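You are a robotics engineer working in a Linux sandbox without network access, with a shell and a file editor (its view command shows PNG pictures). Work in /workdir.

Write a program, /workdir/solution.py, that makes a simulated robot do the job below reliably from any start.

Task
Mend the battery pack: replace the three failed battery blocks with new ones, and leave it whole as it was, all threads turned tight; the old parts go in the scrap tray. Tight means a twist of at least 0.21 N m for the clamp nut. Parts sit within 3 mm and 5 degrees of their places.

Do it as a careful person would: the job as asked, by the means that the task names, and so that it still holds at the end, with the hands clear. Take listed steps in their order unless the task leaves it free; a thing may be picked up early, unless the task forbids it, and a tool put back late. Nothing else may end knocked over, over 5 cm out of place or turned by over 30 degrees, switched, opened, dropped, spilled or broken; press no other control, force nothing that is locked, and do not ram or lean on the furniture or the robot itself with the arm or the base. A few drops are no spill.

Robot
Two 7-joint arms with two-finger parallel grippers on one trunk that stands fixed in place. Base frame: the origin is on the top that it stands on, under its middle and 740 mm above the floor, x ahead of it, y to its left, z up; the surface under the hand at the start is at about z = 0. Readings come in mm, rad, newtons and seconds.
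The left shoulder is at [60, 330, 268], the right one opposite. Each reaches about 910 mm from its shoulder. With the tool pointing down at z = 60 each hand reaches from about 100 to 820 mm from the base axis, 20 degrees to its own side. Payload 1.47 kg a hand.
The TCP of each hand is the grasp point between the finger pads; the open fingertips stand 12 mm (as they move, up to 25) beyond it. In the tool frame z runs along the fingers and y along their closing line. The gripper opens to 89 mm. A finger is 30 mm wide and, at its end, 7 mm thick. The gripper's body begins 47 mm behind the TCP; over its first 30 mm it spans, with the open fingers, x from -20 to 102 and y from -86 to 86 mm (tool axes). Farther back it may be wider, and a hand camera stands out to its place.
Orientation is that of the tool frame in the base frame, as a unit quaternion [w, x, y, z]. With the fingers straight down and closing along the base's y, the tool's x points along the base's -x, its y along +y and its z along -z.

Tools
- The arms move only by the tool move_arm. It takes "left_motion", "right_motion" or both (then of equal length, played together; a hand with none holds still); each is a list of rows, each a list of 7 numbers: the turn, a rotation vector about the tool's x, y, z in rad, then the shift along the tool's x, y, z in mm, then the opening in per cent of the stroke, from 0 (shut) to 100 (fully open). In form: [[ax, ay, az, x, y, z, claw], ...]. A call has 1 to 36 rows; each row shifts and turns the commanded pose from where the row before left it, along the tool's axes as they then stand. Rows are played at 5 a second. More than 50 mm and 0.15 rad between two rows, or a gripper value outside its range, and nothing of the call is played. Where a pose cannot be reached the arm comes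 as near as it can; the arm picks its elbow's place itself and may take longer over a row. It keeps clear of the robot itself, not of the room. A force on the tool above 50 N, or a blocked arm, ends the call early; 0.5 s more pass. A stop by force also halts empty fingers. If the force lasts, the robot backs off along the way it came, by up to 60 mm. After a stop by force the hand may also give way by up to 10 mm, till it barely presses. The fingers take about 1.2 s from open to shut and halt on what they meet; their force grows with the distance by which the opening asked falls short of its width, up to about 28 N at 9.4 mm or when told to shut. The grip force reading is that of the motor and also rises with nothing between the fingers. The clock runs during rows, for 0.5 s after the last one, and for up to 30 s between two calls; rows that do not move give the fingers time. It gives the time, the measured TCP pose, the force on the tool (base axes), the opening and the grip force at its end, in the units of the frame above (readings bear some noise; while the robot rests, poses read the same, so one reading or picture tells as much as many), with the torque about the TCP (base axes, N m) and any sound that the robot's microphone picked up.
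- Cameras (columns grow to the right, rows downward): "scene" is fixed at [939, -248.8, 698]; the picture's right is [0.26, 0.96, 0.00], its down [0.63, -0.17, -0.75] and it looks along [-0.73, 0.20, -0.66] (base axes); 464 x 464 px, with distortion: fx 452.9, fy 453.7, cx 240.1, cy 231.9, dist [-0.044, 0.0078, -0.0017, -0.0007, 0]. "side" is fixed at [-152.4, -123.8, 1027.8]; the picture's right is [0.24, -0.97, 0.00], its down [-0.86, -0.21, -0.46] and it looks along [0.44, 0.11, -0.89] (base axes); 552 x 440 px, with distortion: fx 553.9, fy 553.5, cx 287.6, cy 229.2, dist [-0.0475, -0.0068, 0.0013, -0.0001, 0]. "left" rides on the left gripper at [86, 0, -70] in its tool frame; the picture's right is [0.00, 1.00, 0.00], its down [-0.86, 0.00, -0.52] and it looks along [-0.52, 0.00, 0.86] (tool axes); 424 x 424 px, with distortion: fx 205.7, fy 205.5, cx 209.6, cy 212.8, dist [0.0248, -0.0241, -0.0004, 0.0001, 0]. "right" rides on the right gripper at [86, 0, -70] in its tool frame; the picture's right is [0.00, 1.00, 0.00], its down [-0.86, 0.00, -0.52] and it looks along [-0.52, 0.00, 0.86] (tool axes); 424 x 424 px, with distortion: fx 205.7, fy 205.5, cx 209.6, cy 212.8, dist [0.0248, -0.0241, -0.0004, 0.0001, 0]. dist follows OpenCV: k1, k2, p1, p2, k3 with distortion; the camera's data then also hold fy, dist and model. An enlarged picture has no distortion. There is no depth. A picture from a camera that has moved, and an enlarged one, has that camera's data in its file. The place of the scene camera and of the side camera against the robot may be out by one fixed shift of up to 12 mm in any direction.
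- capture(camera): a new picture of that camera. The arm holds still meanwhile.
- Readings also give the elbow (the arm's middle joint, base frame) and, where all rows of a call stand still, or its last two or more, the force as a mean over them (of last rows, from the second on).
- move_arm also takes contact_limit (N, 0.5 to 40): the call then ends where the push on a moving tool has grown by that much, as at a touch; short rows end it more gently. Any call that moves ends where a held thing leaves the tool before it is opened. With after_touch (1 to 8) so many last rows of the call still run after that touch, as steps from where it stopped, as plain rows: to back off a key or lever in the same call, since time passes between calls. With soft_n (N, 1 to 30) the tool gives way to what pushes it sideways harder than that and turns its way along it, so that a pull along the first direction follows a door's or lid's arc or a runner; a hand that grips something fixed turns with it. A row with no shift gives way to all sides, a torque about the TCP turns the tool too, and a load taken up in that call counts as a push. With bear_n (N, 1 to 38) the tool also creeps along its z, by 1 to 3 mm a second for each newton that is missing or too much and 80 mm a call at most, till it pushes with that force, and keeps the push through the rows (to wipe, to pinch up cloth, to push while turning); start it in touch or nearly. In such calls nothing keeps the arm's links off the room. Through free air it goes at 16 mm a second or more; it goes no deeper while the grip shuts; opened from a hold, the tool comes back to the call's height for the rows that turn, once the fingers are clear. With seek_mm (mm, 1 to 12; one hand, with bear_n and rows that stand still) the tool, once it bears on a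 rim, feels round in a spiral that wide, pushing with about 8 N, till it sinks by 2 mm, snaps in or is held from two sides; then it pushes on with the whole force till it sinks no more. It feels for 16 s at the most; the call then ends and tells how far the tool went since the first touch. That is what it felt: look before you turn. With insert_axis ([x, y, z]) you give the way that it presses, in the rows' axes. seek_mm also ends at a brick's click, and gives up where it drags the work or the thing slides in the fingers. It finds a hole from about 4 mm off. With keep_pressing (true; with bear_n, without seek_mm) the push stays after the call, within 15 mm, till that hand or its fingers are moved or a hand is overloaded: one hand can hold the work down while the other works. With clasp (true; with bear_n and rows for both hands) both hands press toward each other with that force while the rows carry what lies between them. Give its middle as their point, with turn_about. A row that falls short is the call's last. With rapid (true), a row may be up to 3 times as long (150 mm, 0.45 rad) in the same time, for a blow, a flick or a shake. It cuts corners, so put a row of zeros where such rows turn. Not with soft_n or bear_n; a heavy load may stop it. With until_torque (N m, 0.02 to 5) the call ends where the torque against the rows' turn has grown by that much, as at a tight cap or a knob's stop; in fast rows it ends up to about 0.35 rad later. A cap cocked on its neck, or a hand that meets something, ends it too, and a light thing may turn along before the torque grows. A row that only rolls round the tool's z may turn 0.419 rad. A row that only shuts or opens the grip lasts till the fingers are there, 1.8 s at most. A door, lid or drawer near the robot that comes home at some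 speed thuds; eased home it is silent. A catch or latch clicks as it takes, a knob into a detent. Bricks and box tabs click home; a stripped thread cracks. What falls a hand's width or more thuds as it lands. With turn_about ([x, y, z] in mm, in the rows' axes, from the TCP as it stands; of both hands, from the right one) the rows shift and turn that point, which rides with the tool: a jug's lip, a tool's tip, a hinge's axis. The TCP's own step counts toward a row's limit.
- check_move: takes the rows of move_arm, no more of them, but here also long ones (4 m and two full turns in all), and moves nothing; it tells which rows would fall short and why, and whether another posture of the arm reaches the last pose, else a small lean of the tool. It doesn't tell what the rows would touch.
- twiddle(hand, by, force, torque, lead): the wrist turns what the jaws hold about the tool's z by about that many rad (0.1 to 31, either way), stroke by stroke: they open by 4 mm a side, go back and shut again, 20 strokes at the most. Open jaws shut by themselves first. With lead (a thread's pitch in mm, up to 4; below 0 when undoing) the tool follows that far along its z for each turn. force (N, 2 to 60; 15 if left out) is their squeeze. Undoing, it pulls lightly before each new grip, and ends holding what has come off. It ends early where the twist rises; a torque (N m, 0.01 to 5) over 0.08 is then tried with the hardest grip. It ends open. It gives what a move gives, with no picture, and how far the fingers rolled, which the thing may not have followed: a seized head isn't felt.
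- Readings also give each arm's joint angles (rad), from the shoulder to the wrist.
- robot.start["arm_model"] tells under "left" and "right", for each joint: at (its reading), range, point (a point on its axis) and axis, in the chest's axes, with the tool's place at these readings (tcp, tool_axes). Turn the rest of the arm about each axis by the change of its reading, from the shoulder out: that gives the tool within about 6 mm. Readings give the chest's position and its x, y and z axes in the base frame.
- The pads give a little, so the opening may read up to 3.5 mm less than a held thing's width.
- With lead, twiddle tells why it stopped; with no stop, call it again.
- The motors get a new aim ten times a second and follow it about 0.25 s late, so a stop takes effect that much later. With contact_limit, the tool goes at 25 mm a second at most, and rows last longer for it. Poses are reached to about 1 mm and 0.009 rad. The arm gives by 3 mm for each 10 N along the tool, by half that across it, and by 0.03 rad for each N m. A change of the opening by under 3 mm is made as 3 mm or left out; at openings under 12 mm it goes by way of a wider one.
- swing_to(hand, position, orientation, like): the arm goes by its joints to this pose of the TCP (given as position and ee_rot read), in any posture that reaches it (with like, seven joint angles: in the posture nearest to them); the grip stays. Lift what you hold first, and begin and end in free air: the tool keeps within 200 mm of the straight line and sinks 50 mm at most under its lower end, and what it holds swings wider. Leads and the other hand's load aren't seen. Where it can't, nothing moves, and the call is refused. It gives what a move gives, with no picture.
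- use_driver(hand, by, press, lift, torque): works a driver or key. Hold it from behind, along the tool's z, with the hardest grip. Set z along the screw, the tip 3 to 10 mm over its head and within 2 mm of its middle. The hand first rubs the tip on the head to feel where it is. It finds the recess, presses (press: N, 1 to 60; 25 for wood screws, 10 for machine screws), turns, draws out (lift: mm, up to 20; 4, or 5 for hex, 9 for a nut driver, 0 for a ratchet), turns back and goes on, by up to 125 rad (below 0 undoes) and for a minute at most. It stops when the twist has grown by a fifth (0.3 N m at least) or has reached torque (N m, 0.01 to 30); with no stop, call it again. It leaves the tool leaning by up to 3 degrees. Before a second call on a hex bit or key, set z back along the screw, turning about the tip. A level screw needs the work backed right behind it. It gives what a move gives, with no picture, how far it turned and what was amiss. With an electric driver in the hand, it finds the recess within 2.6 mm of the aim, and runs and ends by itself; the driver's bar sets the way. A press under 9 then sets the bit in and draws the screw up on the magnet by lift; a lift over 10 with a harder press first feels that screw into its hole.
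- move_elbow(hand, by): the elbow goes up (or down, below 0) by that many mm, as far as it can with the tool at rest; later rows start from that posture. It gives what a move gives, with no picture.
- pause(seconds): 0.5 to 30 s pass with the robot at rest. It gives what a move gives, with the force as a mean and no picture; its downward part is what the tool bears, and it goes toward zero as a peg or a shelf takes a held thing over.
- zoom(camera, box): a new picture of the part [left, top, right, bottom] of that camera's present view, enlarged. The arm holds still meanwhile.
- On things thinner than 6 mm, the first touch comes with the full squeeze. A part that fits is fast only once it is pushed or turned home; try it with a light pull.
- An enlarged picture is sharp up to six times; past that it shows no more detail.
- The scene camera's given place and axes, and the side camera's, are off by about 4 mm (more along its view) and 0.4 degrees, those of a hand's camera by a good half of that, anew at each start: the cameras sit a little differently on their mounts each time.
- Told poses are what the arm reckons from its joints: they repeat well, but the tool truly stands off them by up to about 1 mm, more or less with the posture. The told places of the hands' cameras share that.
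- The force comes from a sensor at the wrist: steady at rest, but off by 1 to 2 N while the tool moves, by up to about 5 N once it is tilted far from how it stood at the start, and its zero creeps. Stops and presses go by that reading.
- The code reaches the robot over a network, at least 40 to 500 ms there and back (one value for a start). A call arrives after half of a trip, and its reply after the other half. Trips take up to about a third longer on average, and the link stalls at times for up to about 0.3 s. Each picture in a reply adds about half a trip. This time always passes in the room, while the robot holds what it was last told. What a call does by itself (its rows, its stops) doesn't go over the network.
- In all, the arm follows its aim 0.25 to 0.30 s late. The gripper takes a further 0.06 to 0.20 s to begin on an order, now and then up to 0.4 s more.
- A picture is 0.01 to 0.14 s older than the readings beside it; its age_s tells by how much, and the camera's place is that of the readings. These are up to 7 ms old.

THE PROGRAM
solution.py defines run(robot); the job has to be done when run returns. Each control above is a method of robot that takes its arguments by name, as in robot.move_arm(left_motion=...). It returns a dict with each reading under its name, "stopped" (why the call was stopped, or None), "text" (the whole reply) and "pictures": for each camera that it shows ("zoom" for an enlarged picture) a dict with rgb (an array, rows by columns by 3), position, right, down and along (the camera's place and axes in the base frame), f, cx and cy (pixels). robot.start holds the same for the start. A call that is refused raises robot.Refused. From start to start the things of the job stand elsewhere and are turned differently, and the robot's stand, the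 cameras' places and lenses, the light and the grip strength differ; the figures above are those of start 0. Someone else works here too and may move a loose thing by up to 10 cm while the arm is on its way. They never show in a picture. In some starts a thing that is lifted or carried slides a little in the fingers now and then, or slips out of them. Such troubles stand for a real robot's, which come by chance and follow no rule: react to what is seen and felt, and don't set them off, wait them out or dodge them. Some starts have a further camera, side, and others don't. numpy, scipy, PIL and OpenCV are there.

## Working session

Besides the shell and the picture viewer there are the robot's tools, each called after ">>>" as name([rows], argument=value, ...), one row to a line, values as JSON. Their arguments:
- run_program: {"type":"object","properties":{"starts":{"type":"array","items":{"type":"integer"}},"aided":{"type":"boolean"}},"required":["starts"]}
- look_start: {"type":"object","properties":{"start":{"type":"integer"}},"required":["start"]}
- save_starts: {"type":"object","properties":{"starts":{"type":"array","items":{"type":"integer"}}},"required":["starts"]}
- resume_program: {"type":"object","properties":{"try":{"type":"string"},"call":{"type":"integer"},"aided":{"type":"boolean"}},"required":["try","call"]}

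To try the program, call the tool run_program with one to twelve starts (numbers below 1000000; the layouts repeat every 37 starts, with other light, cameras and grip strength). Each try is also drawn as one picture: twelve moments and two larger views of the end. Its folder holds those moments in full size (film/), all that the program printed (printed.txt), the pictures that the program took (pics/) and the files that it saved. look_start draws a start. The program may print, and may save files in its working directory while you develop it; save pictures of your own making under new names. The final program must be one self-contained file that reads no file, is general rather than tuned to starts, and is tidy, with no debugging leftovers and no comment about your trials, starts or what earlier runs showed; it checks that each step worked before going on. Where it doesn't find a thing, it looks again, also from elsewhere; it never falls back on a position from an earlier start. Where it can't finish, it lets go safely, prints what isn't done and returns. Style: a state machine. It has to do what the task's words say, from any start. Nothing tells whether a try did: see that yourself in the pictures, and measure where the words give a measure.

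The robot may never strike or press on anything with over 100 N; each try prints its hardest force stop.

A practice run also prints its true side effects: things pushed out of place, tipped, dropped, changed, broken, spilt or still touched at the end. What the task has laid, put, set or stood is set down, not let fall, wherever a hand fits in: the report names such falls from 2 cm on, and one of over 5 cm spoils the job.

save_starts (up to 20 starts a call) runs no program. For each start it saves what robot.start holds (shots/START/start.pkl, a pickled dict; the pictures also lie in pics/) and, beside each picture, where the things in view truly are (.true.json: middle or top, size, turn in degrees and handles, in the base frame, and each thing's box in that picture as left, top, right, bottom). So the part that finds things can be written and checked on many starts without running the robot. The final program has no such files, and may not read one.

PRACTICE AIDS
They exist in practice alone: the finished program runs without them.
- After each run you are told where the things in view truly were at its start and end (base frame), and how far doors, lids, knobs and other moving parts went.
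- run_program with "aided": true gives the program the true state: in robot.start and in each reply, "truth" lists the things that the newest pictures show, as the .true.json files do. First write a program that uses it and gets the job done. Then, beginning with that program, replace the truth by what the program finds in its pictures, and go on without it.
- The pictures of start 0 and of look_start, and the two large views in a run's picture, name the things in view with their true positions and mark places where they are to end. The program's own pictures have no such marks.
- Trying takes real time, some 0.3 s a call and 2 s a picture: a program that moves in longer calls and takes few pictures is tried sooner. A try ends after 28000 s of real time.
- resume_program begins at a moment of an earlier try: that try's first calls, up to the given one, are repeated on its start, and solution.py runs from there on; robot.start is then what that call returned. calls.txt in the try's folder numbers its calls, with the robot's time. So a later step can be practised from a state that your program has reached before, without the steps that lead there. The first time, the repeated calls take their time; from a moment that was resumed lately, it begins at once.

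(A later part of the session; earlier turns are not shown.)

```bash
cd /workdir && cat src/g_job.py
```

```text
# ---------------------------------------------------------------- the job

class State(Enum):
    SURVEY = auto()
    CALIBRATE = auto()
    READ_BLOCKS = auto()
    MAKE_ROOM = auto()
    UNDO_NUT = auto()
    LIFT_BAR = auto()
    SCRAP_BLOCK = auto()
    FIT_BLOCK = auto()
    FIT_BAR = auto()
    PRESS_BAR = auto()
    START_NUT = auto()
    TIGHTEN_NUT = auto()
    PUT_ASIDE = auto()
    SEARCH = auto()
    CLEAR_AWAY = auto()
    RECOVER = auto()
    FINISH = auto()


class Job(Hands):
    """The state machine. Each state is a method of the same name; what comes next follows from where the parts are."""

    STATES, SETBACKS = 200, 25      # at the most
    VIEWPOINTS = ((240, 200, 36), (430, 330, 200), (400, 150, 120), (300, 480, 290))   # x, y to the own side, winding

    def __init__(self, robot):
        pack, self.tray = Part('pack', PACK, np.eye(4)), Part('scrap tray', TRAY)
        self.nuts = [Part('clamp nut', NUT, pose(0, y, NUT_SEAT)) for y in (-STUD, STUD)]
        self.clamp = Part('clamp bar', CLAMP_BAR, CLAMP_SEAT)
        self.bus_bars = [Part('red bus bar', RED_BAR, RED_SEAT), Part('black bus bar', BLACK_BAR, BLACK_SEAT)]
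        self.blocks = [Part('block', NEW_BLOCK, pose(0, y, FLOOR)) for y in SLOTS]
        self.spares = [Part('new block', NEW_BLOCK) for _ in range(3)]
        self.failed, self.setbacks = [], 0
        self.parts = [pack, self.tray, *self.blocks, *self.spares, self.clamp, *self.bus_bars, *self.nuts]
        super().__init__(robot, pack, self.parts)

    def steps(self):
        """The steps of the job that are still to come, in their order, each with what it works on."""
        if any(part.pose is None for part in self.parts):
            yield State.SURVEY, self.pack
        yield from ((State.CALIBRATE, arm) for arm in self.arms if arm.pack is None)
        if not self.failed:
            yield State.READ_BLOCKS, self.pack
        if any(nut.arm is None for nut in self.nuts):
            yield State.MAKE_ROOM, self.pack
        spares = [block for block in self.spares if block.place != 'pack']
        if spares:
            yield from ((State.UNDO_NUT, nut) for nut in self.nuts if nut.place == 'pack')
            yield from ((State.LIFT_BAR, bar) for bar in (self.clamp, *self.bus_bars) if bar.place == 'pack')
        yield from ((State.SCRAP_BLOCK, block) for block in self.failed if block.place != 'tray')
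        yield from ((State.FIT_BLOCK, block) for block in spares)
        yield from ((State.FIT_BAR, bar) for bar in (*self.bus_bars, self.clamp) if bar.place != 'pack')
        yield from ((State.PRESS_BAR, bar) for bar in self.bus_bars if bar.place == 'pack' and not bar.fast)
        yield from ((State.START_NUT, nut) for nut in self.nuts if nut.place != 'pack')
        yield from ((State.TIGHTEN_NUT, nut) for nut in self.nuts if not nut.fast)

    def heed_pops(self):
        """Once a bus bar is heard to come off its pins, neither counts as fast."""
        for arm in self.arms:
            for bar in self.bus_bars if arm.popped else ():
                bar.fast = False
            arm.popped = False

    def next_state(self):
        """A full hand, a lost part and one that lies in the way come before the next step."""
        self.heed_pops()
        state, subject = next(self.steps(), (State.FINISH, None))
        if self.arm.load is not None:
            return State.PUT_ASIDE, self.arm.load
        for part in self.parts:
            if part.lost and state is not State.SURVEY:
                return State.SEARCH, part
        for part in self.parts:
            if part.place == 'astray' and part is not subject:
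                return State.SCRAP_BLOCK if part in self.failed else State.CLEAR_AWAY, part
        return state, subject

    def run(self, refused):
        state, subject = self.next_state()
        for _ in range(self.STATES):
            if state is State.FINISH or self.setbacks > self.SETBACKS:
                break
            try:
                getattr(self, state.name.lower())(subject)
                state, subject = self.next_state()
            except (Trouble, refused) as trouble:
                print(f'{state.name}: {trouble}')
                self.setbacks += 1
                state, subject = State.RECOVER, trouble
        self.finish(refused)

    # -- looking

    def overview(self, x, y, winding):
        views = []
        for self.arm in self.arms:
            if self.arm.load is None:
                self.arm.opening = Arm.STROKE
                self.travel(self.arm.upright(x, self.arm.sign * y, 380, winding))
                views.append(self.look(None))
        return views

    def find(self, views, parts, place, centre, half):
        """Places parts of one kind where the views show such a thing standing that is not yet known."""
        model, missing = parts[0].model, [part for part in parts if part.pose is None]
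        hits = detect(views, model, centre, half, 2.5 if model.width else 4.0, len(parts) + 6) if missing else ()
        for score, T in hits:
            if missing and score > 0.6 and gap(raised(T, 2)[None, :3, 3], self.bench.things())[0] > 0:
                part = missing.pop(0)
                part.place, part.pose, part.lost = place, T, False
        return not missing

    def survey(self, _):
        """Looks over the table with both hands, from more and more sides, until every part is found."""
        views = self.overview(*self.VIEWPOINTS[0])
        for viewpoint in self.VIEWPOINTS[1:]:
            views += self.overview(*viewpoint)
            if self.pack.pose is None and self.find(views, [self.pack], 'pack', (350, 0), (220, 330)):
                for part in self.bench.contents(self.pack):
                    part.pose, part.lost = self.pack.pose @ part.home, False
            if self.pack.pose is not None and all([self.find(views, [self.tray], 'tray', (340, 0), (320, 630)),
                                                   self.find(views, self.spares, 'table', (340, 0), (320, 630))]):
                return self.bench.chart(views, self.pack.pose)
        raise Trouble('not everything is to be seen')

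    def calibrate(self, arm):
        """Finds the pack as an arm reckons it, from fine marks seen with the wrist all round.

        Before the work has begun, that also gives the error in the mount of the arm's camera.
        """
        self.use(arm)
        arm.opening, gauge = Arm.STROKE, gauge_model(*(bar.place == 'pack' for bar in self.bus_bars))
        if not self.failed:
            arm.mount, T = np.eye(4), self.pack.pose
            self.travel(arm.upright(*T[:2, 3], 290, 40))
            views = [arm.look(apply(T, patch(0, 0, PIN_TOP, 120, 360)))]
            T = detect(views, PACK, T[:2, 3], (24, 24), 3)[0][1]
            T, arm.mount, _ = fit(views, gauge, T, (5, 5, 0.01, 0.01, 0.01, 2), (6, 3, 1.5), MOUNT)
            self.bench.shift(self.pack, levelled(T, 0))
        T, views = self.pack.pose, []
        for k, (winding, height) in enumerate(product((40, 130, 220, 310), (190, 140))):
            end = 100 if (k + 1) // 2 % 2 else -100
            self.approach(arm.upright(*apply(T, (0, end, height)), winding))
            views.append(self.look(apply(T, patch(0, 1.1 * end, PIN_TOP, 96, 84))))
        T, mount, quality = fit(views, gauge, T, (5, 5, 0.01, 0.15, 0.15, 2), (8, 5, 3, 1.5, 1), MOUNT)
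        if quality < 0.6:
            self.pack.lost = True
            raise Trouble(f'the pack is not seen well by the {arm.side} camera')
        if not self.failed:
            arm.mount = arm.mount @ mount
        arm.pack = levelled(T @ pose(z=PIN_TOP), 0)
        self.use(arm)

    def read_blocks(self, _):
        """Tells the failed blocks by their orange labels, which show between the bars."""
        arm, views = self.arm, []
        poses = np.array([block.pose for block in self.blocks])
        for winding in (310, 220, 130, 40):
            self.travel(arm.upright(*arm.pack[:2, 3], 260, winding))
            views.append(self.look(apply(arm.pack, PACK.corners)))
            orange, green = (np.divide(*weigh(views, model.skin[model.skin[:, 6] > 2], poses, False))
                             for model in (FAILED_BLOCK, NEW_BLOCK))
            if (orange > green).sum() == len(self.spares) and abs(orange - green).min() > 0.25:
                self.failed = [block for block, failed in zip(self.blocks, orange > green) if failed]
                for block, spare in zip(self.failed, self.spares):
                    block.name, block.model, spare.home = 'failed block', FAILED_BLOCK, block.home
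                return
        raise Trouble('the failed blocks cannot be told')

    def search(self, part):
        """Looks for a part round where it was, then over the whole table, and at last closely from all sides."""
        holder, before = part in (self.pack, self.tray), self.pack.pose
        if part.place == 'pack' and not holder:
            self.search(self.pack)
            part.lost = alike(before, self.pack.pose, 2, 1)
            if not part.lost:
                return
        aboard = self.bench.contents(part)
        model = joined([(other.model, inv(part.pose) @ other.pose) for other in aboard]) if holder else part.model
        centre, turn = apply(part.pose, model.centre)[:2], 13 * self.setbacks
        for other in aboard:
            other.lost = True
        for arm in self.arms if part is self.pack else ():
            arm.pack = None

        def seen_at(centre, half):
            if not views:
                return None
            places = np.vstack([grid(centre, half, 6, z).reshape(-1, 3) for z in range(6, 125, 10)])
            T = locate(views, model, places, holder)
            match, gain = likeness(views, model, T)
            return T if match > (0.4 if holder else 0.58) and gain > 0.15 else None

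        def look_round(centre, *viewpoint):
            self.use(self.arm if self.arm.load else self.nearest(pose(*centre)))
            self.arm.opening = 0 if self.arm.load else Arm.STROKE
            return self.orbit(centre, *viewpoint, turn)

        views = look_round(centre, 300, 0, None)
        T = seen_at(centre, (250, 250))
        for viewpoint in self.VIEWPOINTS:
            if T is None:
                views += self.overview(*viewpoint)
                T = seen_at((330, 0), (330, 600))
        if T is not None:
            centre = apply(T, model.centre)[:2]
            self.check_others(views, (model, T))
            views = look_round(centre, 210, 50, apply(T, model.centre + (model.corners - model.centre) * 1.4))
            T = seen_at(centre, (model.half.max() + 20,) * 2)
        if T is None:
            raise Trouble(f'the {part.name} is nowhere to be seen')
        if holder and abs(wrap(heading(T) - heading(part.pose))) > 90:
            T = T @ pose(yaw=180)
        fitted, _, quality = fit(views, model, T, STANDING if holder else LYING)
        T = fitted if quality > GOOD_FIT and tilt(T) < 45 else T
        for other in aboard:
            other.lost = False
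        if holder:
            self.bench.shift(part, levelled(T, 0))
        else:
            self.settle(part, T)

    def check_others(self, views, found):
        """Counts loose parts as lost that the views do not show where they were."""
        for part in self.parts:
            if part.place in ('table', 'astray') and not part.lost:
                seen = weigh(views, part.model.skin, part.pose[None])[1][0] * 300 ** 2 > part.model.half[:2].prod()
                hidden = gap(apply(part.pose, part.model.corners), [found]).min() < 20
                part.lost = seen and not hidden and likeness(views, part.model, part.pose)[0] < 0.22

    def in_tray(self, part):
        body = apply(inv(self.tray.pose) @ part.pose, part.model.skin[:, :3])
        return (abs(body[:, :2]) < TRAY.half[:2]).all() and body[:, 2].min() < 12

    def settle(self, part, T):
        """Takes note of where a part was found."""
        part.pose, seat = part.model.settled(T), self.pack.pose @ part.home
        in_tray = self.in_tray(part)
        if part in self.nuts:
            seat[2, 3] = np.clip(T[2, 3], NUT_SEAT, NUT_START)
        if (part.place == 'pack' or part in self.failed) and tilt(T) < 5 and alike(T, seat, 3, 360):
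            part.place, part.pose = 'pack', seat
        elif in_tray and part in self.failed and not part.fell:
            part.place = 'tray'
        elif tilt(T) < 8 and T[2, 3] < 3.5 and not in_tray and gap(T[None, :3, 3], [(PACK, self.pack.pose)])[0] > 0:
            part.place, part.pose = 'table', levelled(T, 0)
        else:
            part.place = 'astray'

    # -- taking apart

    def make_room(self, _):
        """Chooses an arm and a spot on the table for each part that has to come off, the long ones first."""
        for part in (self.clamp, *self.bus_bars, *self.nuts):
            arms = [self.nearest(part.pose)] if part.model is NUT else self.arms
            choices = [(*best, arm) for arm, grip in product(arms, part.model.usual_grips[:2])
                       if arm.takes(part.pose @ grip.pose) or part.model is NUT
                       for best in islice(self.bench.free_spots(arm, part, np.eye(4), grip.pose), 1)]
            if not choices:
                raise Trouble(f'there is no room for the {part.name}')
            _, part.spot, part.arm = min(choices, key=lambda choice: choice[0])

    @staticmethod
    def righting(part):
        """Prices a grip by how near it brings a part to standing, and an arm by whether it knows the part's seat."""
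        return lambda arm, grip: 120 * grip.rests[0][0] + 15 * (part.arm not in (None, arm))

    def undo_nut(self, nut):
        arm = nut.arm
        nut.fast = False
        if not self.reach_for(nut, [arm], lambda _, grip: 1000 * grip.cost):
            return
        for _ in range(16):
            self.regrip(nut, -1)
            self.turn(nut, -arm.room(-1))
            if nut.pose[2, 3] > NUT_START - THREAD and not self.on_thread():
                break
        else:
            raise Trouble('the clamp nut does not come off')
        arm.load, arm.held, nut.place = nut, inv(arm.grip.pose), 'hand'
        nut.pose = arm.pose @ arm.held
        self.rise()

    def lift_bar(self, bar):
        arm = bar.arm
        if self.reach_for(bar, [arm], lambda _, grip: 1000 * grip.cost):
            self.squeeze(bar)
            arm.hold(bar, bar.pose)
            arm.play(arm.line(raised(arm.aim, 16), 4))
            self.rise()

    def clear_away(self, part):
        self.pick(part, self.arms, self.righting(part))

    def put_aside(self, part):
        """Lays the load on the table, as near to standing as the grip allows, where it can be taken again."""
        arm = self.arm

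        def promising(steps, spot):
            ways = self.bench.grasps(part, spot, [arm], self.righting(part))
            return steps % 1 or any(grip.cost == 0 or grip.rests[0][0] < steps for _, grip, _ in islice(ways, 1))

        def spots():
            for choosy, (steps, rest) in product((True, False), arm.grip.rests):
                free = (spot for _, spot in self.bench.free_spots(arm, part, rest, inv(arm.held)))
                yield from (spot for spot in islice(free, 40) if not choosy or promising(steps, spot))

        spot = self.bring_over(spots())
        part.spot = None
        self.set_down(spot, 'table')

    def scrap_block(self, block):
        """Sets a block down in the tray. One that fell into it is set down anew, unless no hand gets to it."""
        if block.tries > 2 and self.in_tray(block):
            block.place = 'tray'
            return
        arm = self.nearest(self.tray.pose)
        if not self.pick(block, self.arms, lambda other, _: 300 * (other is not arm)) or self.arm is not arm:
            return
        for _ in range(3):
            before = self.tray.pose
            spot = self.bring_over(spot for _, rest in arm.grip.rests
                                   for _, spot in self.bench.free_spots(arm, block, rest, inv(arm.held), self.tray))
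            if not self.sight(self.tray):
                self.search(self.tray)
            if alike(before, self.tray.pose, 6, 3):
                return self.set_down(spot, 'tray')
        raise Trouble('the scrap tray does not stay put')

    # -- putting together

    def fetch(self, part):
        """Takes a part up; tells whether it is held so that it can go into its seat."""
        def suits(arm, grip):
            seat = arm.pack @ part.home
            return grip.cost == 0 and (arm is part.arm if part.model is NUT else arm.takes(seat @ grip.pose))

        def rank(arm, grip):
            return self.righting(part)(arm, grip) + 40 * (not suits(arm, grip))

        return self.pick(part, self.arms, rank) and suits(self.arm, self.arm.grip)

    def fit_block(self, block):
        if self.fetch(block):
            seat = self.arm.pack @ block.home
            self.insert(seat, POCKET, 4, prepare=self.see_load)
            self.let_go('pack', seat)
            self.rise()
            if not self.sight(block, strict=True):
                raise Trouble('the new block does not stand right in the pack')

    def fit_bar(self, bar):
        if self.fetch(bar):
            seat = self.arm.pack @ bar.home
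            rim = (STUD_TOP if bar is self.clamp else PIN_TOP) - seat[2, 3]
            self.feel_load(seat, rim)
            self.insert(seat, rim, 4, lambda: bar is self.clamp or self.snaps())
            self.let_go('pack', seat)
            self.rise()
            bar.fast = bar is not self.clamp or self.touch(bar) < 3
            self.rise()
            if not bar.fast:
                bar.place, bar.lost = 'astray', True
                raise Trouble('the clamp bar does not lie flat')

    def press_bar(self, bar):
        """Presses a bus bar home again; if it stays high, it is looked for as one that lies astray."""
        self.use(bar.arm)
        self.touch(bar)
        self.snaps()
        self.rise()
        bar.fast = self.touch(bar) < 1.5
        self.rise()
        if not bar.fast:
            bar.place, bar.lost = 'astray', True
            raise Trouble(f'the {bar.name} is not home')

    def start_nut(self, nut):
        """Sets a nut on its stud and runs it down; the first one not so far that it would tip the clamp bar."""
        def caught():
            nonlocal turned
            turned = arm.spin(raised(arm.aim, -0.5), (arm.pose @ arm.held)[:2, 3], arm.room(1), THREAD)[0]
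            return self.on_thread()

        if not self.fetch(nut):
            return
        arm, turned = self.arm, 0
        stud = (arm.pack @ nut.home)[:2, 3]
        goal = arm.upright(*stud, 0, 180 + arm.sign * Arm.WRIST) @ arm.held
        self.insert(pose(*stud, NUT_START, heading(goal)), 0, SLIDE, caught)
        self.let_go('pack', pose(*stud, NUT_START - THREAD * turned / 360))
        while (angle := 360 * (nut.pose[2, 3] - NUT_SEAT - 0.3) / THREAD) > 30:
            self.regrip(nut, 1)
            if self.turn(nut, min(angle, arm.room(1)), until_torque=SNUG):
                break
        if all(other.place == 'pack' for other in self.nuts):
            self.wring(nut, SNUG)
        arm.set_fingers(NUT.width + 12)
        self.rise()

    def tighten_nut(self, nut):
        """Turns a nut well past the twist asked, or past enough of it if the fingers slip before."""
        if self.reach_for(nut, [nut.arm], lambda _, grip: 1000 * grip.cost):
            nut.fast = self.wring(nut, TIGHT) > ENOUGH
            self.arm.set_fingers(NUT.width + 12)
            self.rise()
            if not nut.fast:
                raise Trouble('the clamp nut does not get tight')

    # -- setbacks and the end

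    def recover(self, trouble):
        """Frees the working hand. Unless a part merely slipped out, the pack may have been pushed."""
        arm = self.arm
        arm.opening = arm.width + 3.5 if arm.load is None and arm.width > 6 and arm.opening == 0 else arm.opening
        arm.set_fingers(arm.opening)
        self.rise()
        if not isinstance(trouble, Slip) and arm.pack is not None and alike(arm.pose, arm.pack, 300, 360):
            self.arms[0].pack = self.arms[1].pack = None
        if isinstance(trouble, Blocked) or arm.contorted:
            self.unwind()

    def abandon(self):
        """Lowers the load until it meets something, and lets go."""
        self.arm.feel(raised(self.arm.aim, -self.arm.aim[2, 3]), 4)
        self.let_go('astray')

    def finish(self, refused):
        left = [f"{state.name.lower().replace('_', ' ')} ({part.name})" for state, part in self.steps()]
        for step in (lambda: self.arm.load and self.put_aside(self.arm.load), lambda: self.arm.load and self.abandon(),
                     lambda: self.recover(None), lambda: [self.park(arm) for arm in self.arms]):
            try:
                step()
            except (Trouble, refused) as trouble:
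                print(f'FINISH: {trouble}')
        print('Not done: ' + ', '.join(left) if left else 'The pack is mended.')


def run(robot):
    Job(robot).run(robot.Refused)
```

```bash
cd /workdir && cat src/a_geom.py src/b_models.py
```

```text
"""Mends the battery pack: nuts, clamp bar and bus bars off, failed blocks out, new ones in, all back on."""
from collections import namedtuple
from contextlib import suppress
from enum import Enum, auto
from functools import cache, cached_property
from heapq import heapify, heappop, heappush
from itertools import islice, product

import cv2
import numpy as np
from scipy.ndimage import distance_transform_edt, minimum_filter1d
from scipy.spatial.transform import Rotation


# ---------------------------------------------------------------- geometry (mm, degrees, 4 x 4 poses)

def pose(x=0.0, y=0.0, z=0.0, yaw=0.0, pitch=0.0, roll=0.0):
    T = np.eye(4)
    T[:3, :3] = Rotation.from_euler('ZYX', [yaw, pitch, roll], degrees=True).as_matrix()
    T[:3, 3] = x, y, z
    return T


def twist(v):
    """The pose made of a shift and a rotation vector, or an array of such poses."""
    v = np.asarray(v, float)
    T = np.tile(np.eye(4), (*v.shape[:-1], 1, 1))
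    T[..., :3, :3] = Rotation.from_rotvec(v[..., 3:].reshape(-1, 3), degrees=True).as_matrix().reshape(*T.shape[:-2], 3, 3)
    T[..., :3, 3] = v[..., :3]
    return T


def untwist(T):
    return np.r_[T[:3, 3], Rotation.from_matrix(T[:3, :3]).as_rotvec(degrees=True)]


def apply(T, points):
    return np.asarray(points, float) @ T[:3, :3].T + T[:3, 3]


def wrap(angle, period=360.0):
    return (angle + period / 2) % period - period / 2


def ramp(value, low, high):
    return np.clip((value - low) / (high - low), 0, 1)


def heading(T):
    """Yaw of a thing or of the tool, read from its y axis, which stays level when it pitches."""
    return np.degrees(np.arctan2(-T[..., 0, 1], T[..., 1, 1]))


def tilt(T):
    """How far a thing leans from upright."""
    return np.degrees(np.arccos(np.clip(T[..., 2, 2], -1, 1)))


def alike(a, b, distance, angle):
    between = untwist(inv(a) @ b)
    return np.linalg.norm(between[:3]) < distance and np.linalg.norm(between[3:]) < angle


def raised(T, dz):
    return pose(z=dz) @ T


def levelled(T, z):
    return pose(T[0, 3], T[1, 3], z, heading(T))


def box(x, y, z):
    """Corners of a box, from a pair of limits for each axis."""
    return np.unique([[a, b, c] for a in x for b in y for c in z], axis=0).astype(float)


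def patch(x, y, z, length, width):
    return box((x - length / 2, x + length / 2), (y - width / 2, y + width / 2), (z, z))


def ring(x, y, z, radius):
    a = np.linspace(0, 2 * np.pi, 24, endpoint=False)
    return np.c_[x + radius * np.cos(a), y + radius * np.sin(a), np.full(len(a), z)]


def outline(x, y, z, step=8.0):
    """Points round a level rectangle."""
    xs, ys = (np.linspace(*limits, int(abs(limits[1] - limits[0]) / step) + 2) for limits in (x, y))
    return np.array([[a, b, z] for a in xs for b in y] + [[a, b, z] for a in x for b in ys], float)


def grid(centre, half, step, z):
    axes = [c + np.arange(-round(h / step), round(h / step) + 1) * step for c, h in zip(centre, half)]
    return np.stack([*np.meshgrid(*axes, indexing='ij'), np.full([len(a) for a in axes], float(z))], -1)


def outside(beyond):
    """Distance from a box, below 0 inside, for points that lie so far beyond its faces along each axis."""
    return np.linalg.norm(np.maximum(beyond, 0), axis=-1) + np.minimum(beyond.max(-1), 0)


inv = np.linalg.inv
DOWN = pose(pitch=180)


def within_lean(tool):
    """Whether the tool points down steeply enough for the arm; it can lean farther with its camera on top."""
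    return tool[2, 2] < -0.54 and tool[2, 0] > -0.62


def backed(tool, distance):
    """The tool's pose after backing off as straight up as the plane of its pads allows."""
    way = np.array([0, 0, 1]) - tool[2, 1] * tool[:3, 1]
    return pose(*distance * way / np.linalg.norm(way)) @ tool


# ---------------------------------------------------------------- the gripper

WRIST_POINT = (0, 0, -247)      # where the wrist bends, in the tool frame


def fingertip(opening):
    """How far the fingertips stand beyond the TCP."""
    return 25 - 13 * (max(opening - 20, 0) / 69) ** 2


def gripper_solids(opening):
    """What the hand's camera sees of the gripper, as convex solids in the tool frame."""
    half, tip = opening / 2, fingertip(opening)
    solids = [box((-22, 22), (-60, 60), (-66, -52))]
    for side in (-1, 1):
        solids.append(np.r_[box((-16, 16), (side * (half - 0.3), side * (half + 8)), (tip + 1, tip + 1)),
                            box((-16, 16), (side * (half - 0.3), side * (half + 16)), (tip - 45, tip - 8))])
        solids.append(np.r_[box((-19, 19), (side * half, side * (half + 26)), (tip - 55, tip - 38)),
                            box((-19, 19), (side * 10, side * (55 + 0.4 * half)), (-60, -55))])
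    return solids


@cache
def gripper_points(opening):
    """Points on the hull of the gripper and wrist, in the tool frame."""
    half, tip, wide = opening / 2, fingertip(opening), 50 + 0.41 * opening
    points = [outline((-22, 22), (-wide, wide), z) for z in (-47, -62)]
    points += [outline((22, 104), (-45, 45), -47), outline((-45, 110), (-50, 50), -90, 20)]
    points += [ring(0, 0, z, radius) for z, radius in ((-140, 55), (-200, 55), (-270, 70))]
    for side, z in product((-1, 1), np.linspace(tip, -38, 8)):
        thick = np.interp(-z, (-tip, 9 - tip, 35 - tip, 30), (7, 14.5, 16, 42))
        points.append(outline((-15, 15), (side * half, side * (half + thick)), z))
    return np.vstack(points)


# ---------------------------------------------------------------- the parts

SLOTS = (-105, -63, -21, 21, 63, 105)   # along the pack
STUD, RAIL = 140, 38                    # studs and pins along the pack; bus bars across it
FLOOR, BLOCK_TOP, BAR_SEAT, PIN_TOP, TRAY_FLOOR = 6, 68, 72, 82, 4
NUT_SEAT, NUT_START, STUD_TOP = 76, 83, 86
THREAD, POCKET = 1.25, 17               # the nuts' pitch; the depth of a block's pocket
MATERIALS = ('table', 'plain', 'red', 'orange', 'yellow', 'green', 'any')

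# The tool's pose in a part's frame, the width between the fingers, a cost that is 0 for the part's usual grip,
# and the ways to put the part down with it, as (steps left until it stands, pose), the best first.
Grip = namedtuple('Grip', 'pose width cost rests')


def slab(material, x, y, z, rounded=False):
    """A solid from a pair of limits, or a half width, for each axis; a rounded one is an upright cylinder."""
    low, high = np.transpose([sorted(limits) if np.ndim(limits) else (-limits, limits) for limits in (x, y, z)])
    return np.r_[(low + high) / 2, (high - low) / 2, rounded, MATERIALS.index(material)]


def rod(material, x, y, z, radius):
    return slab(material, (x - radius, x + radius), (y - radius, y + radius), z, True)


def can_lay(steps, T, grip, width):
    """Whether a grip lets the hand put a part down at T. To draw a bar over, it has to lean to that side."""
    tool = T @ grip
    lowest = apply(tool, gripper_points(round(width) + (3 if steps % 1 else 6)))[:, 2].min()
    if steps % 1:
        return within_lean(tool) and lowest > -1 and width > 11 and abs(grip[0, 0]) > 0.99 and tool[1, 2] * T[2, 1] < 0
    return within_lean(tool) and lowest > 1


class Model:
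    """The shape and look of a kind of part. Its frame stands on its foot, with x along it toward the red end or side.

    solids: its body, from slab and rod. marks: convex outlines or single edges to fit, each with its channel.
    pattern: rectangles (material, x, y, length, width, weight) as seen from above at the height face.
    period: the turn after which it looks the same. hold: the TCP's height and the width at its usual grip.
    rests: the ways to put it down, as (steps left until it stands, roll, pitch).
    """

    def __init__(self, solids, marks, pattern, face, period, hold=(0, 0), rests=()):
        self.solids, self.marks, self.pattern, self.face, self.period = np.array(solids), marks, pattern, face, period
        self.height, self.width = hold
        self.turns = range(0, 360, 30 if period < 90 else 180)
        self.half = (abs(self.solids[:, :3]) + self.solids[:, 3:6]).max(0) * (1, 1, 0.5)
        self.centre = np.array([0, 0, self.half[2]])
        self.corners = self.centre + self.half * box((-1, 1), (-1, 1), (-1, 1))
        self.rests = [(steps, pose(pitch=pitch) @ pose(**{'yaw' if period < 90 else 'roll': roll}))
                      for steps, roll, pitch in rests]

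    def gap(self, points):
        """How far points in its frame lie outside its body."""
        offset = abs(points[..., None, :] - self.solids[:, :3])
        radial = np.hypot(offset[..., :1], offset[..., 1:2]) * (1, 0, 0) + offset * (0, 0, 1)
        return outside(np.where(self.solids[:, 6:7] > 0, radial, offset) - self.solids[:, 3:6]).min(-1)

    def cast(self, origin, rays):
        """How far along the rays its body is first met, all solids taken as boxes, and the material there."""
        rays = np.float32(rays + 1e-7)[..., None, :]
        middle, reach = np.float32(self.solids[:, :3] - origin) / rays, np.float32(self.solids[:, 3:6]) / abs(rays)
        near, far = (middle - reach).max(-1), (middle + reach).min(-1)
        near[(near > far) | (near < 0)] = np.inf
        return near.min(-1), self.solids[near.argmin(-1), 7]

    @cached_property
    def skin(self):
        """Points spread evenly over its surface in no order, as rows of place, normal times area, and material."""
        step, rows = np.sqrt((self.solids[:, 3:6].prod(1, keepdims=True) / self.solids[:, 3:6]).sum() / 700), []
        for solid, axis, side in product(self.solids, range(3), (-1, 1)):
            cells = [np.linspace(-1, 1, 2 * int(2 * half / step) + 3)[1::2] for half in solid[3:6]]
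            cells[axis] = [side]
            unit = np.array(list(product(*cells)), float)
            normal = np.tile(side * np.eye(3)[axis], (len(unit), 1))
            area = 4 * solid[3:6].prod() / solid[3 + axis] / len(unit) * (np.pi / 4 if solid[6] else 1)
            if solid[6]:
                unit[:, :2] *= (abs(unit[:, :2]).max(1) / np.hypot(unit[:, 0], unit[:, 1] + 1e-9))[:, None]
                normal = normal if axis == 2 else unit * (1, 1, 0)
            points = solid[:3] + unit * solid[3:6]
            rows.append(np.c_[points, area * normal, np.full(len(unit), solid[7])][self.gap(points + 0.05 * normal) > 0])
        return np.random.default_rng(0).permutation(np.vstack(rows))

    def stance(self, attitude):
        """Its pose when it lies in an attitude with its middle over the origin."""
        x, y, _ = apply(attitude, self.centre)
        return pose(-x, -y, -apply(attitude, self.skin[:, :3])[:, 2].min()) @ attitude

    def nearest_rest(self, T):
        return max(self.rests, key=lambda rest: rest[1][2, :3] @ T[2, :3])

    def settled(self, T):
        """A pose made exact, if it is near to one in which the part lies on the table by itself."""
        steps, attitude = self.nearest_rest(T)
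        up, (x, y, z) = T[:3, :3] @ attitude[2, :3], apply(T, self.centre)
        height = apply(self.stance(attitude), self.centre)[2]
        turn = twist([0, 0, 0, *np.degrees(np.cross(up, (0, 0, 1)))])
        if steps % 1 or up[2] < 0.96 or abs(z - height) > 3 or abs(T[2, 0] - attitude[2, 0]) * self.half[0] > 8:
            return T
        return pose(x, y, height) @ turn @ pose(-x, -y, -z) @ T

    @cached_property
    def usual_grips(self):
        return [Grip(pose(z=self.height, yaw=turn) @ DOWN, self.width, 0, [(0, np.eye(4))]) for turn in self.turns]

    @cached_property
    def other_grips(self):
        """All grips at which both pads meet enough of it, and with which it can be put down again."""
        closings = [pose(yaw=turn) for turn in self.turns] + [pose(roll=90), pose(roll=-90)]
        rests = [(steps, self.stance(attitude)) for steps, attitude in self.rests]
        areas, grips = np.linalg.norm(self.skin[:, 3:6], axis=1), []
        for closing, quarter, angle in product(closings, range(0, 360, 90), (0, 15, 35, 55, 75)):
            frame = pose(*self.centre) @ closing @ pose(pitch=quarter + angle)
            x, y, z = apply(inv(frame), self.skin[:, :3]).T
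            for shift, depth in product((0, -6, 6, -12, 12, -24, 24, -60, 60, -110, 110), (9, 12, 16, 21, 27)):
                edge = np.minimum(15 - abs(x - shift), z[abs(x - shift) < 15].min(initial=999) + depth - z)
                if not (edge > 1).any():
                    continue
                low, high = y[edge > -2].min(), y[edge > -2].max()
                pads = [(edge > 1) & (abs(y - side) < 1.3) for side in (low, high)]
                area = min(areas[pad].sum() for pad in pads)
                if area > 40 and high - low < 70:
                    tip, lever = z[edge > 0].min() + depth, np.hypot(x[pads[0]].mean(), z[pads[0]].mean())
                    tool = frame @ pose(shift, (low + high) / 2, tip - fingertip(high - low))
                    fitting = [rest for rest in rests if can_lay(*rest, tool, high - low)]
                    grips.append(Grip(tool, high - low, 10 + 4 * (25 + lever) / np.sqrt(area), fitting))
        return [grip for grip in grips if grip.rests]


def placed(marks, T):
    return [(channel, apply(T, points)) for channel, points in marks]


def joined(things):
    """One model of things, given as (model, pose), that stand square to each other."""
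    solids = [np.c_[apply(T, model.solids[:, :3]), model.solids[:, 3:6] @ abs(T[:3, :3]).T, model.solids[:, 6:]]
              for model, T in things]
    return Model(np.vstack(solids), [mark for model, T in things for mark in placed(model.marks, T)], (), 0, 360)


def block_model(label):
    solids = [slab('plain', 48, 12.5, (0, 62)), slab(label, 48.1, 12.6, (32, 56)), slab(label, 27, 11, (62, 62.2)),
              slab('red', (28, 48.1), 12.6, (56, 61)), slab('red', (29, 47), 11, (62, 62.2)),
              *(rod('plain', x, 0, (62, 66), 4) for x in (-RAIL, RAIL))]
    marks = [(label, patch(0, 0, 62.2, 54, 22)), ('red', patch(RAIL, 0, 62.2, 18, 22)),
             *(('white', ring(x, 0, 66, 3.8)) for x in (-RAIL, RAIL))]
    pattern = [(label, 0, 0, 54, 20, 0.4), ('red', RAIL, 0, 18, 20, 0.6), ('red', RAIL, 0, 44, 46, -0.45),
               ('plain', -RAIL, 0, 18, 20, 0.2)]
    rests = [(0, 0, 0), (1, 0, 90), (1, 0, -90), (2, 90, 0), (2, -90, 0)]
    return Model(solids, marks, pattern, 62, 360, (61.5, 25), rests)


def bar_rests(lying):
    """Half steps stand on an edge: from there a bar is drawn over on to its foot, or from its back on to its side."""
    return [(steps, side * roll, 0) for steps, roll in ((0, 0), (0.5, 52), (1, lying), (1.5, 142)) for side in (-1, 1)]


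def bus_bar_model(colour):
    material, strokes = ('red', [(10, 2.4), (2.4, 10)]) if colour == 'red' else ('plain', [(10, 2.4)])
    solids = [slab(material, 149, 8, (0.2, 12)), slab(material, 30, 7, (12, 24)), slab('orange', 128, 5, (0, 0.2))]
    marks = [('white', patch(x, 0, 12.4, *stroke)) for x in (-85, 85) for stroke in strokes]
    marks += [(colour, box((-149, 149), (-8, 8), (0, 12))), *(('hole', ring(x, 0, 12, 3.5)) for x in (-STUD, STUD))]
    return Model(solids, marks, (), 12, 180, (28.5, 16), bar_rests(90))


def pack_model():
    solids = [slab('plain', 60, 155, (0, FLOOR)), *(slab('plain', (56 * k, 60 * k), 155, (0, 24)) for k in (-1, 1))]
    solids += [slab('plain', 53, (y + 14 * k, y + 17 * k), (0, 22)) for y in SLOTS for k in (-1, 1)]
    marks = []
    for y in (-STUD, STUD):
        solids += [rod('plain', 0, y, (0, BLOCK_TOP), 5.5), rod('plain', 0, y, (0, STUD_TOP), 4)]
        for x, material in ((-RAIL, 'plain'), (RAIL, 'red')):
            solids += [slab(material, (x - 8, x + 8), (y - 7.5, y + 7.5), (0, BAR_SEAT)),
                       rod('yellow', x, y, (0, PIN_TOP), 2.5)]
            marks += [('brass', ring(x, y, PIN_TOP, 2))]
    pattern = [('red', RAIL, 0, 14, 298, 0.45), ('plain', -RAIL, 0, 14, 298, 0.15), ('yellow', 0, 0, 16, 306, 0.5),
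               ('red', 0, 0, 14, 298, -0.3), ('yellow', 0, 0, 100, 360, -0.3)]
    return Model(solids, marks, pattern, 86, 360)


PACK = pack_model()
NEW_BLOCK, FAILED_BLOCK = block_model('green'), block_model('orange')
RED_BAR, BLACK_BAR = bus_bar_model('red'), bus_bar_model('black')
CLAMP_BAR = Model([slab('yellow', 153, 10, (0, 8)), slab('yellow', 95, 6, (8, 24))],
                  [('yellow', box((-153, 153), (-10, 10), (0.3, 7.7))),
                   *(('yellow', np.array([[152.7 * k, 8 * k, 7.6], [152.7 * k, -8 * k, 7.6]])) for k in (-1, 1))],
                  (), 10, 180, (35, 12), bar_rests(104))
NUT = Model([rod('yellow', 0, 0, (16, 30), 13.6), rod('yellow', 0, 0, (0, 16), 9)], [('brass', ring(0, 0, 30, 13.2))],
            (), 30, 1, (38, 27.5), [(0, 0, 0), *((1, roll, 90) for roll in range(0, 360, 30)), (2, 0, 180)])
TRAY = Model([slab('red', 116, 96, (0, TRAY_FLOOR)), *(slab('red', (116 * k, 120 * k), 100, (0, 40)) for k in (-1, 1)),
              *(slab('red', 120, (96 * k, 100 * k), (0, 40)) for k in (-1, 1))],
             [('red', box((-120, 120), (-100, 100), (0, 40)))],
             [('red', 0, 0, 240, 200, 2.6), ('red', 0, 0, 300, 260, -2.6)], 30, 180)
COLUMN = Model([rod('any', 0, 0, (0, 500), 62)], (), (), 0, 1)     # the robot's post, and each of its shoulders
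WALL = Model([slab('any', 700, 200, (0, 1000))], (), (), 0, 180)
LEAFLET = Model([slab('any', 95, 225, (0, 375))], (), (), 0, 360)

RED_SEAT, BLACK_SEAT, CLAMP_SEAT = pose(RAIL, 0, BAR_SEAT, 90), pose(-RAIL, 0, BAR_SEAT, 90), pose(0, 0, BLOCK_TOP, 90)


def gauge_model(red_on, black_on):
    """The pack by its finest marks: the signs on the bus bars that are on it, and the pins of those that are off."""
    marks, pins = [], [('brass', ring(x, 0, PIN_TOP - BAR_SEAT, 2)) for x in (-STUD, STUD)]
    for bar, seat, on in ((RED_BAR, RED_SEAT, red_on), (BLACK_BAR, BLACK_SEAT, black_on)):
        marks += placed([mark for mark in bar.marks if mark[0] == 'white'] if on else pins, seat)
    return Model(PACK.solids, marks, (), 0, 360)
```

```bash
cd /workdir && cat src/c_vision.py
```

```text
# ---------------------------------------------------------------- seeing

# Mixes of R, G and B in which a material is brighter than what lies round it.
CHANNELS = {'red': (1, -1, 0), 'yellow': (0, 1, -1), 'green': (-0.5, 1, -0.5), 'white': (0, 0.3, 0.7),
            'orange': (1, 0, -1), 'brass': (1, 0, -0.4), 'hole': (-1, 0, 0), 'black': (1, -1.7, 0.7)}
FAR = 3000.0
WIDE = (6, 3, 1.5, 1)                    # how far edges are looked for, round by round
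LEVEL = np.array([1, 1, 0, 0, 0, 1])     # the freedoms of a thing that stands on the table


def materials(rgb):
    """How much each pixel looks like each material, from 0 to 1."""
    r, g, b = np.moveaxis(cv2.GaussianBlur(rgb, (0, 0), 0.6) + 4.0, -1, 0)
    warm, sunny, bright = (r - g) / (r + g), (g - b) / (g + b), (r + g + b) / 3
    leafy = (g - (r + b) / 2) / bright
    plain = ramp(leafy, 0.12, 0.07) * ramp(abs(warm), 0.16, 0.1) * ramp(abs(sunny), 0.16, 0.1)
    table = ramp(leafy, 0.06, 0.12) * ramp(leafy, 0.45, 0.33) * ramp(warm, -0.02, -0.06)
    daylight = np.median(np.r_[bright[(table > 0.5) & (bright > 45)], np.full(2000, 75)])
    shade = ramp(bright / daylight, 0.56, 0.42) * ramp(warm, 0.1, 0.04)    # dark sides take on the table's green
    glare = ramp(np.minimum(r, g), 215, 240) * ramp(sunny, 0.0, 0.03)
    return {'red': ramp(warm, 0.1, 0.22) * ramp(sunny, 0.19, 0.11),
            'orange': ramp(warm, 0.11, 0.19) * ramp(sunny, 0.1, 0.17),
            'yellow': np.maximum(ramp(sunny, 0.1, 0.22) * ramp(warm, -0.09, -0.03) * ramp(warm, 0.26, 0.16), glare),
            'green': ramp(leafy, 0.3, 0.42) * ramp(warm, -0.05, -0.12),
            'table': table * (1 - shade),
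            'plain': np.maximum(plain * ramp(bright, 165, 125), shade),
            'any': np.ones_like(plain),
            'white': plain * ramp(bright, 95, 125)}


class View:
    """A picture, freed of distortion, with its camera's place and the solids that hide parts of the scene in it."""

    def __init__(self, picture, mount=np.eye(4), cover=()):
        f, cx, cy = picture['f'], picture['cx'], picture['cy']
        self.lens = np.array([[f, 0, cx], [0, picture.get('fy', f), cy], [0, 0, 1.0]])
        rgb, bends = np.float32(picture['rgb']), np.array(picture.get('dist', [0.0] * 5), float)
        self.rgb = cv2.undistort(rgb, self.lens, bends)
        self.open = np.float32(cv2.undistort(np.ones(rgb.shape[:2], np.float32), self.lens, bends) > 0.99)
        self.told = np.eye(4)
        self.told[:3, :3] = Rotation.from_matrix(np.c_[picture['right'], picture['down'], picture['along']]).as_matrix()
        self.told[:3, 3] = picture['position']
        self.camera = self.told @ mount
        self.depth = np.full(self.open.shape, FAR, np.float32)
        self.layers = {}
        for solid in cover:
            corners = self.project(solid)[0].clip(-5000, 5000).round().astype(np.int32)
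            cv2.fillConvexPoly(self.open, cv2.convexHull(corners), 0)

    def project(self, points, camera=None):
        """Pixels of points in the base frame, and the mm that a pixel spans at each."""
        local = apply(inv(self.camera if camera is None else camera), points)
        depth = np.maximum(local[..., 2], 5.0)
        return self.lens[:2, 2] + self.lens.diagonal()[:2] * local[..., :2] / depth[..., None], depth / self.lens[0, 0]

    def layer(self, name):
        if name not in self.layers:
            self.layers[name] = cv2.GaussianBlur(self.rgb @ np.float32(CHANNELS[name]), (0, 0), 0.9)
        return self.layers[name]

    @cached_property
    def looks(self):
        return materials(self.rgb)

    @staticmethod
    def sample(image, pixels):
        pixels = pixels.astype(np.float32)
        return cv2.remap(image, pixels[..., 0], pixels[..., 1], cv2.INTER_LINEAR, borderValue=0)

    def expect(self, things, table):
        """Takes in what is known to be there: things as (model, pose), and the table top's limits in x and y.

        That gives the depth of each pixel, and how well the known scene explains its colour.
        """
        (height, width), eye = self.open.shape, self.camera[:3, 3]
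        rays = np.stack(np.broadcast_arrays(np.arange(0.5, width, 2), np.arange(0.5, height, 2)[:, None], 1), -1)
        rays = rays @ (self.camera[:3, :3] @ inv(self.lens)).T
        depth = eye[2] / np.maximum(-rays[..., 2], eye[2] / FAR)
        hits = eye[:2] + depth[..., None] * rays[..., :2]
        shown = np.where(((hits > table[0]) & (hits < table[1])).all(-1), 0, MATERIALS.index('any'))
        for model, T in things:
            pixels = (self.project(apply(T, model.corners))[0] / 2).clip(0, width).astype(int)
            window = tuple(slice(low, high + 2) for low, high in zip(pixels.min(0), pixels.max(0)))[::-1]
            near, material = model.cast(apply(inv(T), eye), rays[window] @ T[:3, :3])
            shown[window] = np.where(near < depth[window], material, shown[window])
            depth[window] = np.minimum(near, depth[window])
        self.depth, shown = (cv2.resize(np.float32(image), (width, height), interpolation=cv2.INTER_NEAREST)
                             for image in (depth, shown))
        doubt = np.ones((2 * int(1 + 2 * self.lens[0, 0] / eye[2]) + 1,) * 2)
        self.known = np.max([cv2.dilate(np.uint8(shown == k), doubt) * self.looks[name]
                             for k, name in enumerate(MATERIALS)], 0)
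        self.clear = self.depth * self.open * (shown != MATERIALS.index('any'))
        self.clear[[0, -1]] = self.clear[:, [0, -1]] = 0
        self.gains = np.stack([self.looks[name] - self.known for name in MATERIALS])
        return self


def mosaic(views, names, points):
    """The materials at a grid of points, as a mean over the views that show them, and where any does."""
    sums, total = {name: 0.0 for name in names}, 0.0
    for view in views:
        pixels, size = view.project(points)
        weight = view.sample(view.open, pixels) / np.float32(size) ** 2
        total = total + weight
        for name in names:
            sums[name] = sums[name] + weight * view.sample(view.looks[name], pixels)
    return {name: sums[name] / np.maximum(total, 1e-6) for name in names}, np.float32(total > 1e-3)


def detect(views, model, centre, half, step, count=1):
    """The likeliest upright poses of a model in a window of the table, as (score, pose), best first."""
    reach = max(np.hypot(abs(x) + a / 2, abs(y) + b / 2) for _, x, y, a, b, _ in model.pattern)
    points = grid(centre, np.add(half, reach), step, model.face)
    maps, seen = mosaic(views, {p[0] for p in model.pattern}, points)
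    offsets = grid((0, 0), (reach, reach), step, 0)
    best, best_yaw = np.full(seen.shape, -9.0), np.zeros(seen.shape)
    for yaw in np.arange(0, model.period, min(10.0, np.degrees(7 / reach))):
        local = offsets @ pose(yaw=yaw)[:3, :3]
        score = 0.0
        for name, x, y, a, b, weight in model.pattern:
            inside = np.float32(ramp(a / 2 - abs(local[..., 0] - x), -step / 2, step / 2)
                                * ramp(b / 2 - abs(local[..., 1] - y), -step / 2, step / 2))
            inside /= inside.sum()
            shown = cv2.filter2D(seen, -1, inside, borderType=cv2.BORDER_CONSTANT)
            found = cv2.filter2D(maps[name], -1, inside, borderType=cv2.BORDER_CONSTANT)
            score = score + weight * found / (0.3 + 0.7 * shown)
        best_yaw[score > best] = yaw
        best = np.maximum(best, score)
    best[(abs(points[..., :2] - centre) > half).any(-1)] = -9.0
    hits = []
    for _ in range(count):
        at = np.unravel_index(best.argmax(), best.shape)
        T = pose(*points[at][:2], 0, best_yaw[at])
        hits.append((best[at], T))
        best[(abs(apply(inv(T), points)[..., :2]) < model.half[:2] * 1.6).all(-1)] = -9.0
    return hits


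def find_edges(view, camera, model, T, span):
    """Looks for the outline of each mark within span mm of where the pose T puts it.

    Gives a row for each point of it in view: the model's point, the pixel found, the normal in mm a pixel,
    the weight (0 where no edge shows) and the point's share of its mark.
    """
    found = []
    for channel, points in model.marks:
        pixels = view.project(apply(T, points), camera)[0]
        start = cv2.convexHull(pixels.astype(np.float32), returnPoints=False)[:, 0]
        start, end = (start, np.roll(start, -1)) if len(points) > 2 else np.array([[0], [1]])
        side = pixels[end] - pixels[start]
        length = np.linalg.norm(side, axis=1) + 1e-9
        number = int(np.clip(length.sum() / 3, 8, 80))
        due = np.sqrt(np.linalg.norm(points[end] - points[start], axis=1))   # short sides get more than their share
        way = (np.arange(number) + 0.5) / number * due.sum()
        k = np.searchsorted(np.cumsum(due), way)
        share = 1 - (np.cumsum(due)[k] - way) / due[k]
        local = points[start[k]] + share[:, None] * (points[end[k]] - points[start[k]])
        at, size = view.project(apply(T, local), camera)
        normal = np.c_[side[k, 1], -side[k, 0]] / length[k, None]
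        limit = np.maximum(span / size, 2.5)
        steps = np.linspace(-1, 1, 41) * limit[:, None]
        line = at[:, None] + steps[..., None] * normal[:, None]
        usable = view.sample(view.open, at[:, None] + np.array([[-3], [0], [3]]) * normal[:, None]).min(1) > 0.99
        usable &= view.sample(view.depth, at[None])[0] > size * view.lens[0, 0] - 6
        layer = view.layer(channel)
        fall = view.sample(layer, line - normal[:, None]) - view.sample(layer, line + normal[:, None])
        fall *= view.sample(view.open, line) > 0.99
        peak = (fall * (1 - 0.5 * np.linspace(-1, 1, 41) ** 2)).argmax(1)
        near = abs(steps - steps[np.arange(number), peak, None]) < np.maximum(2.0, limit / 19)[:, None]
        top = (fall * near).max(1)
        mass = near * np.maximum(fall - 0.6 * top[:, None], 0) + 1e-9
        shift = (mass * steps).sum(1) / mass.sum(1)
        good = (top > 7) & (peak > 0) & (peak < 40)
        weight = good * np.sqrt(8 / number) * ramp(top, 0, 25) / (0.15 + 0.3 * size)
        found.append(np.c_[local, at + shift[:, None] * normal, normal * size[:, None], weight,
                           np.full(number, 1 / number)][usable])
    return np.vstack(found)


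def fit(views, model, T, spread, spans=WIDE, mount_spread=()):
    """Fits a pose to the outlines in the views; spread is how far each of its six freedoms may be off.

    With mount_spread the error in the camera's mount is fitted too. Gives the pose, the mount's correction and
    a quality: the share of the outline that was found where they put it, in the direction where it is least.
    """
    spread = np.r_[spread, mount_spread]
    x, unit, pivot = np.zeros(len(spread)), np.eye(len(spread)), pose(z=model.face)

    def unpack(x):
        values = np.r_[x * spread, np.zeros(6)]
        return T @ pivot @ twist(values[:6]) @ inv(pivot), twist(values[6:12])

    def misses(x):
        thing, mount = unpack(x)
        pixels = np.vstack([view.project(apply(thing, e[:, :3]), view.camera @ mount)[0]
                            for view, e in zip(views, edges)])
        return ((pixels - every[:, 3:5]) * every[:, 5:7]).sum(1)

    for span in spans:
        thing, mount = unpack(x)
        edges = [find_edges(view, view.camera @ mount, model, thing, span) for view in views]
        every = np.vstack(edges)
        miss = misses(x)
        slope = np.stack([(misses(x + 0.01 * e) - miss) / 0.01 for e in unit], 1)
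        step = np.zeros(len(x))
        for soft in np.geomspace(span, span / 4, 10):
            weight = every[:, 7] ** 2 / (1 + ((miss + slope @ step) / soft) ** 2) ** 2
            step = -np.linalg.solve(slope.T * weight @ slope + unit, slope.T * weight @ miss + x)
        x = x + step
    size = np.linalg.norm(every[:, 5:7], axis=1)
    normal = every[:, 5:7] / size[:, None]
    agree = (every[:, 7] > 0) & (abs(misses(x)) < 0.5 + 0.6 * size)
    shown, found = (normal.T * weight @ normal for weight in (every[:, 8], every[:, 8] * agree))
    return (*unpack(x), np.linalg.eigvals(np.linalg.solve(shown + 0.03 * np.eye(2), found)).real.min())


def weigh(views, skin, poses, gains=True):
    """For each pose: the sum, over the pixels that the skin would cover, of how much better it explains them than
    the known scene does (or without gains, of how well it does), and their number."""
    points = np.float32(np.c_[skin[:, :3], np.ones(len(skin))].T)
    planes = np.float32(np.c_[skin[:, 3:6], -(skin[:, :3] * skin[:, 3:6]).sum(1)].T)
    total, area, backward = 0.0, 0.0, inv(poses)
    for view in views:
        height, width = view.clear.shape
        u, v, depth = np.moveaxis(np.float32(view.lens @ inv(view.camera)[:3] @ poses) @ points, 1, 0)
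        depth = np.maximum(depth, 20)
        at = np.int32(v / depth + 0.5).clip(0, height - 1) * width + np.int32(u / depth + 0.5).clip(0, width - 1)
        weight = np.maximum(np.float32(backward @ view.camera[:, 3]) @ planes, 0) / (depth * depth * depth)
        weight *= depth < view.clear.take(at) + 3
        gain = view.gains.take(at + np.int32(skin[:, 6]) * height * width)
        total = total + (weight * (gain if gains else gain + view.known.take(at))).sum(1)
        area = area + weight.sum(1)
    return total, area + 1e-9


def refine(views, model, poses, stages, level):
    """Improves poses by random trials, and gives them best first. Level ones only slide and turn on the table.

    Each stage is (poses kept, points of skin, rounds, step in mm).
    """
    random, middle, brood = np.random.default_rng(1), pose(*model.centre), 8
    scale = np.r_[1, 1, 1, 80 / np.linalg.norm(model.half * (1 - np.eye(3)), axis=1)] * (LEVEL if level else 1)

    def score(trials):
        lowest = (trials[:, 2, :3] @ skin[:, :3].T).min(1) + trials[:, 2, 3]
        gain, area = weigh(views, skin, trials)
        return gain + 0.03 * area * np.minimum(lowest + 1, 0)

    for keep, count, rounds, step in stages:
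        skin = model.skin[:count]
        scores = score(poses)
        best = np.argsort(-scores)[:keep]
        poses, scores = poses[best], scores[best]
        for _ in range(rounds):
            shape = len(poses), brood, 6
            moves = twist(step * scale * random.normal(size=shape) * random.choice((0, 0, 0.4, 1), shape))
            trials = poses[:, None] @ middle @ moves @ inv(middle)
            tried = score(trials.reshape(-1, 4, 4)).reshape(-1, brood)
            better = tried.max(1) > scores
            poses[better], scores[better] = trials[better, tried.argmax(1)[better]], tried.max(1)[better]
    return poses[np.argsort(-scores)]


def locate(views, model, places, level=False):
    """The pose in which a model, near some of the places, best explains what the known scene leaves unexplained."""
    random = np.random.default_rng(2)
    votes, voters = np.zeros(len(places)), np.full(len(places), 0.7)
    for view in views:
        pixels, size = view.project(places)
        at = tuple(pixels.round().astype(int).clip(0, np.array(view.clear.shape[::-1]) - 1).T[::-1])
        seen = size * view.lens[0, 0] < view.clear[at]
        votes += seen * view.gains[np.unique(model.skin[:, 6]).astype(int)].max(0)[at]
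        voters += seen
    likely = np.maximum(votes / voters, 0) ** 3 + 1e-9
    start, end = places[random.choice(len(places), (2, 6000), p=likely / likely.sum())]
    along = end - start + random.normal(size=start.shape)
    close = np.linalg.norm(along, axis=1, keepdims=True) < 2 * model.half.max()
    angles = np.c_[np.arctan2(along[:, 1], along[:, 0]), np.arctan2(-along[:, 2], np.hypot(along[:, 0], along[:, 1])),
                   random.integers(4, size=len(along)) * np.pi / 2]
    seeds = np.c_[start + close * along / 2, angles]
    if level:
        seeds[:, 2], angles = model.centre[2], angles * (1, 0, 0)
    seeds[:, 3:] = Rotation.from_euler('ZYX', angles).as_rotvec(degrees=True)
    poses = refine(views, model, twist(seeds) @ pose(*-model.centre), ((200, 120, 6, 14), (30, 300, 12, 6)), level)
    flips = Rotation.create_group('C4' if level else 'O').as_rotvec(degrees=True)
    flips = pose(*model.centre) @ twist(np.c_[0 * flips, flips]) @ pose(*-model.centre)
    for count, stages in ((3, ((40, 600, 10, 4), (6, 1500, 12, 2))), (1, ((8, 3000, 10, 2), (3, None, 12, 0.8)))):
        poses = refine(views, model, (poses[:count, None] @ flips).reshape(-1, 4, 4), stages, level)
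    return poses[0]


def likeness(views, model, T):
    """How well the pixels that a model would cover at a pose match it, and how much better than the known scene."""
    (match, area), (gain, _) = (weigh(views, model.skin, T[None], gains) for gains in (False, True))
    return (match / area)[0], (gain / area)[0]
```

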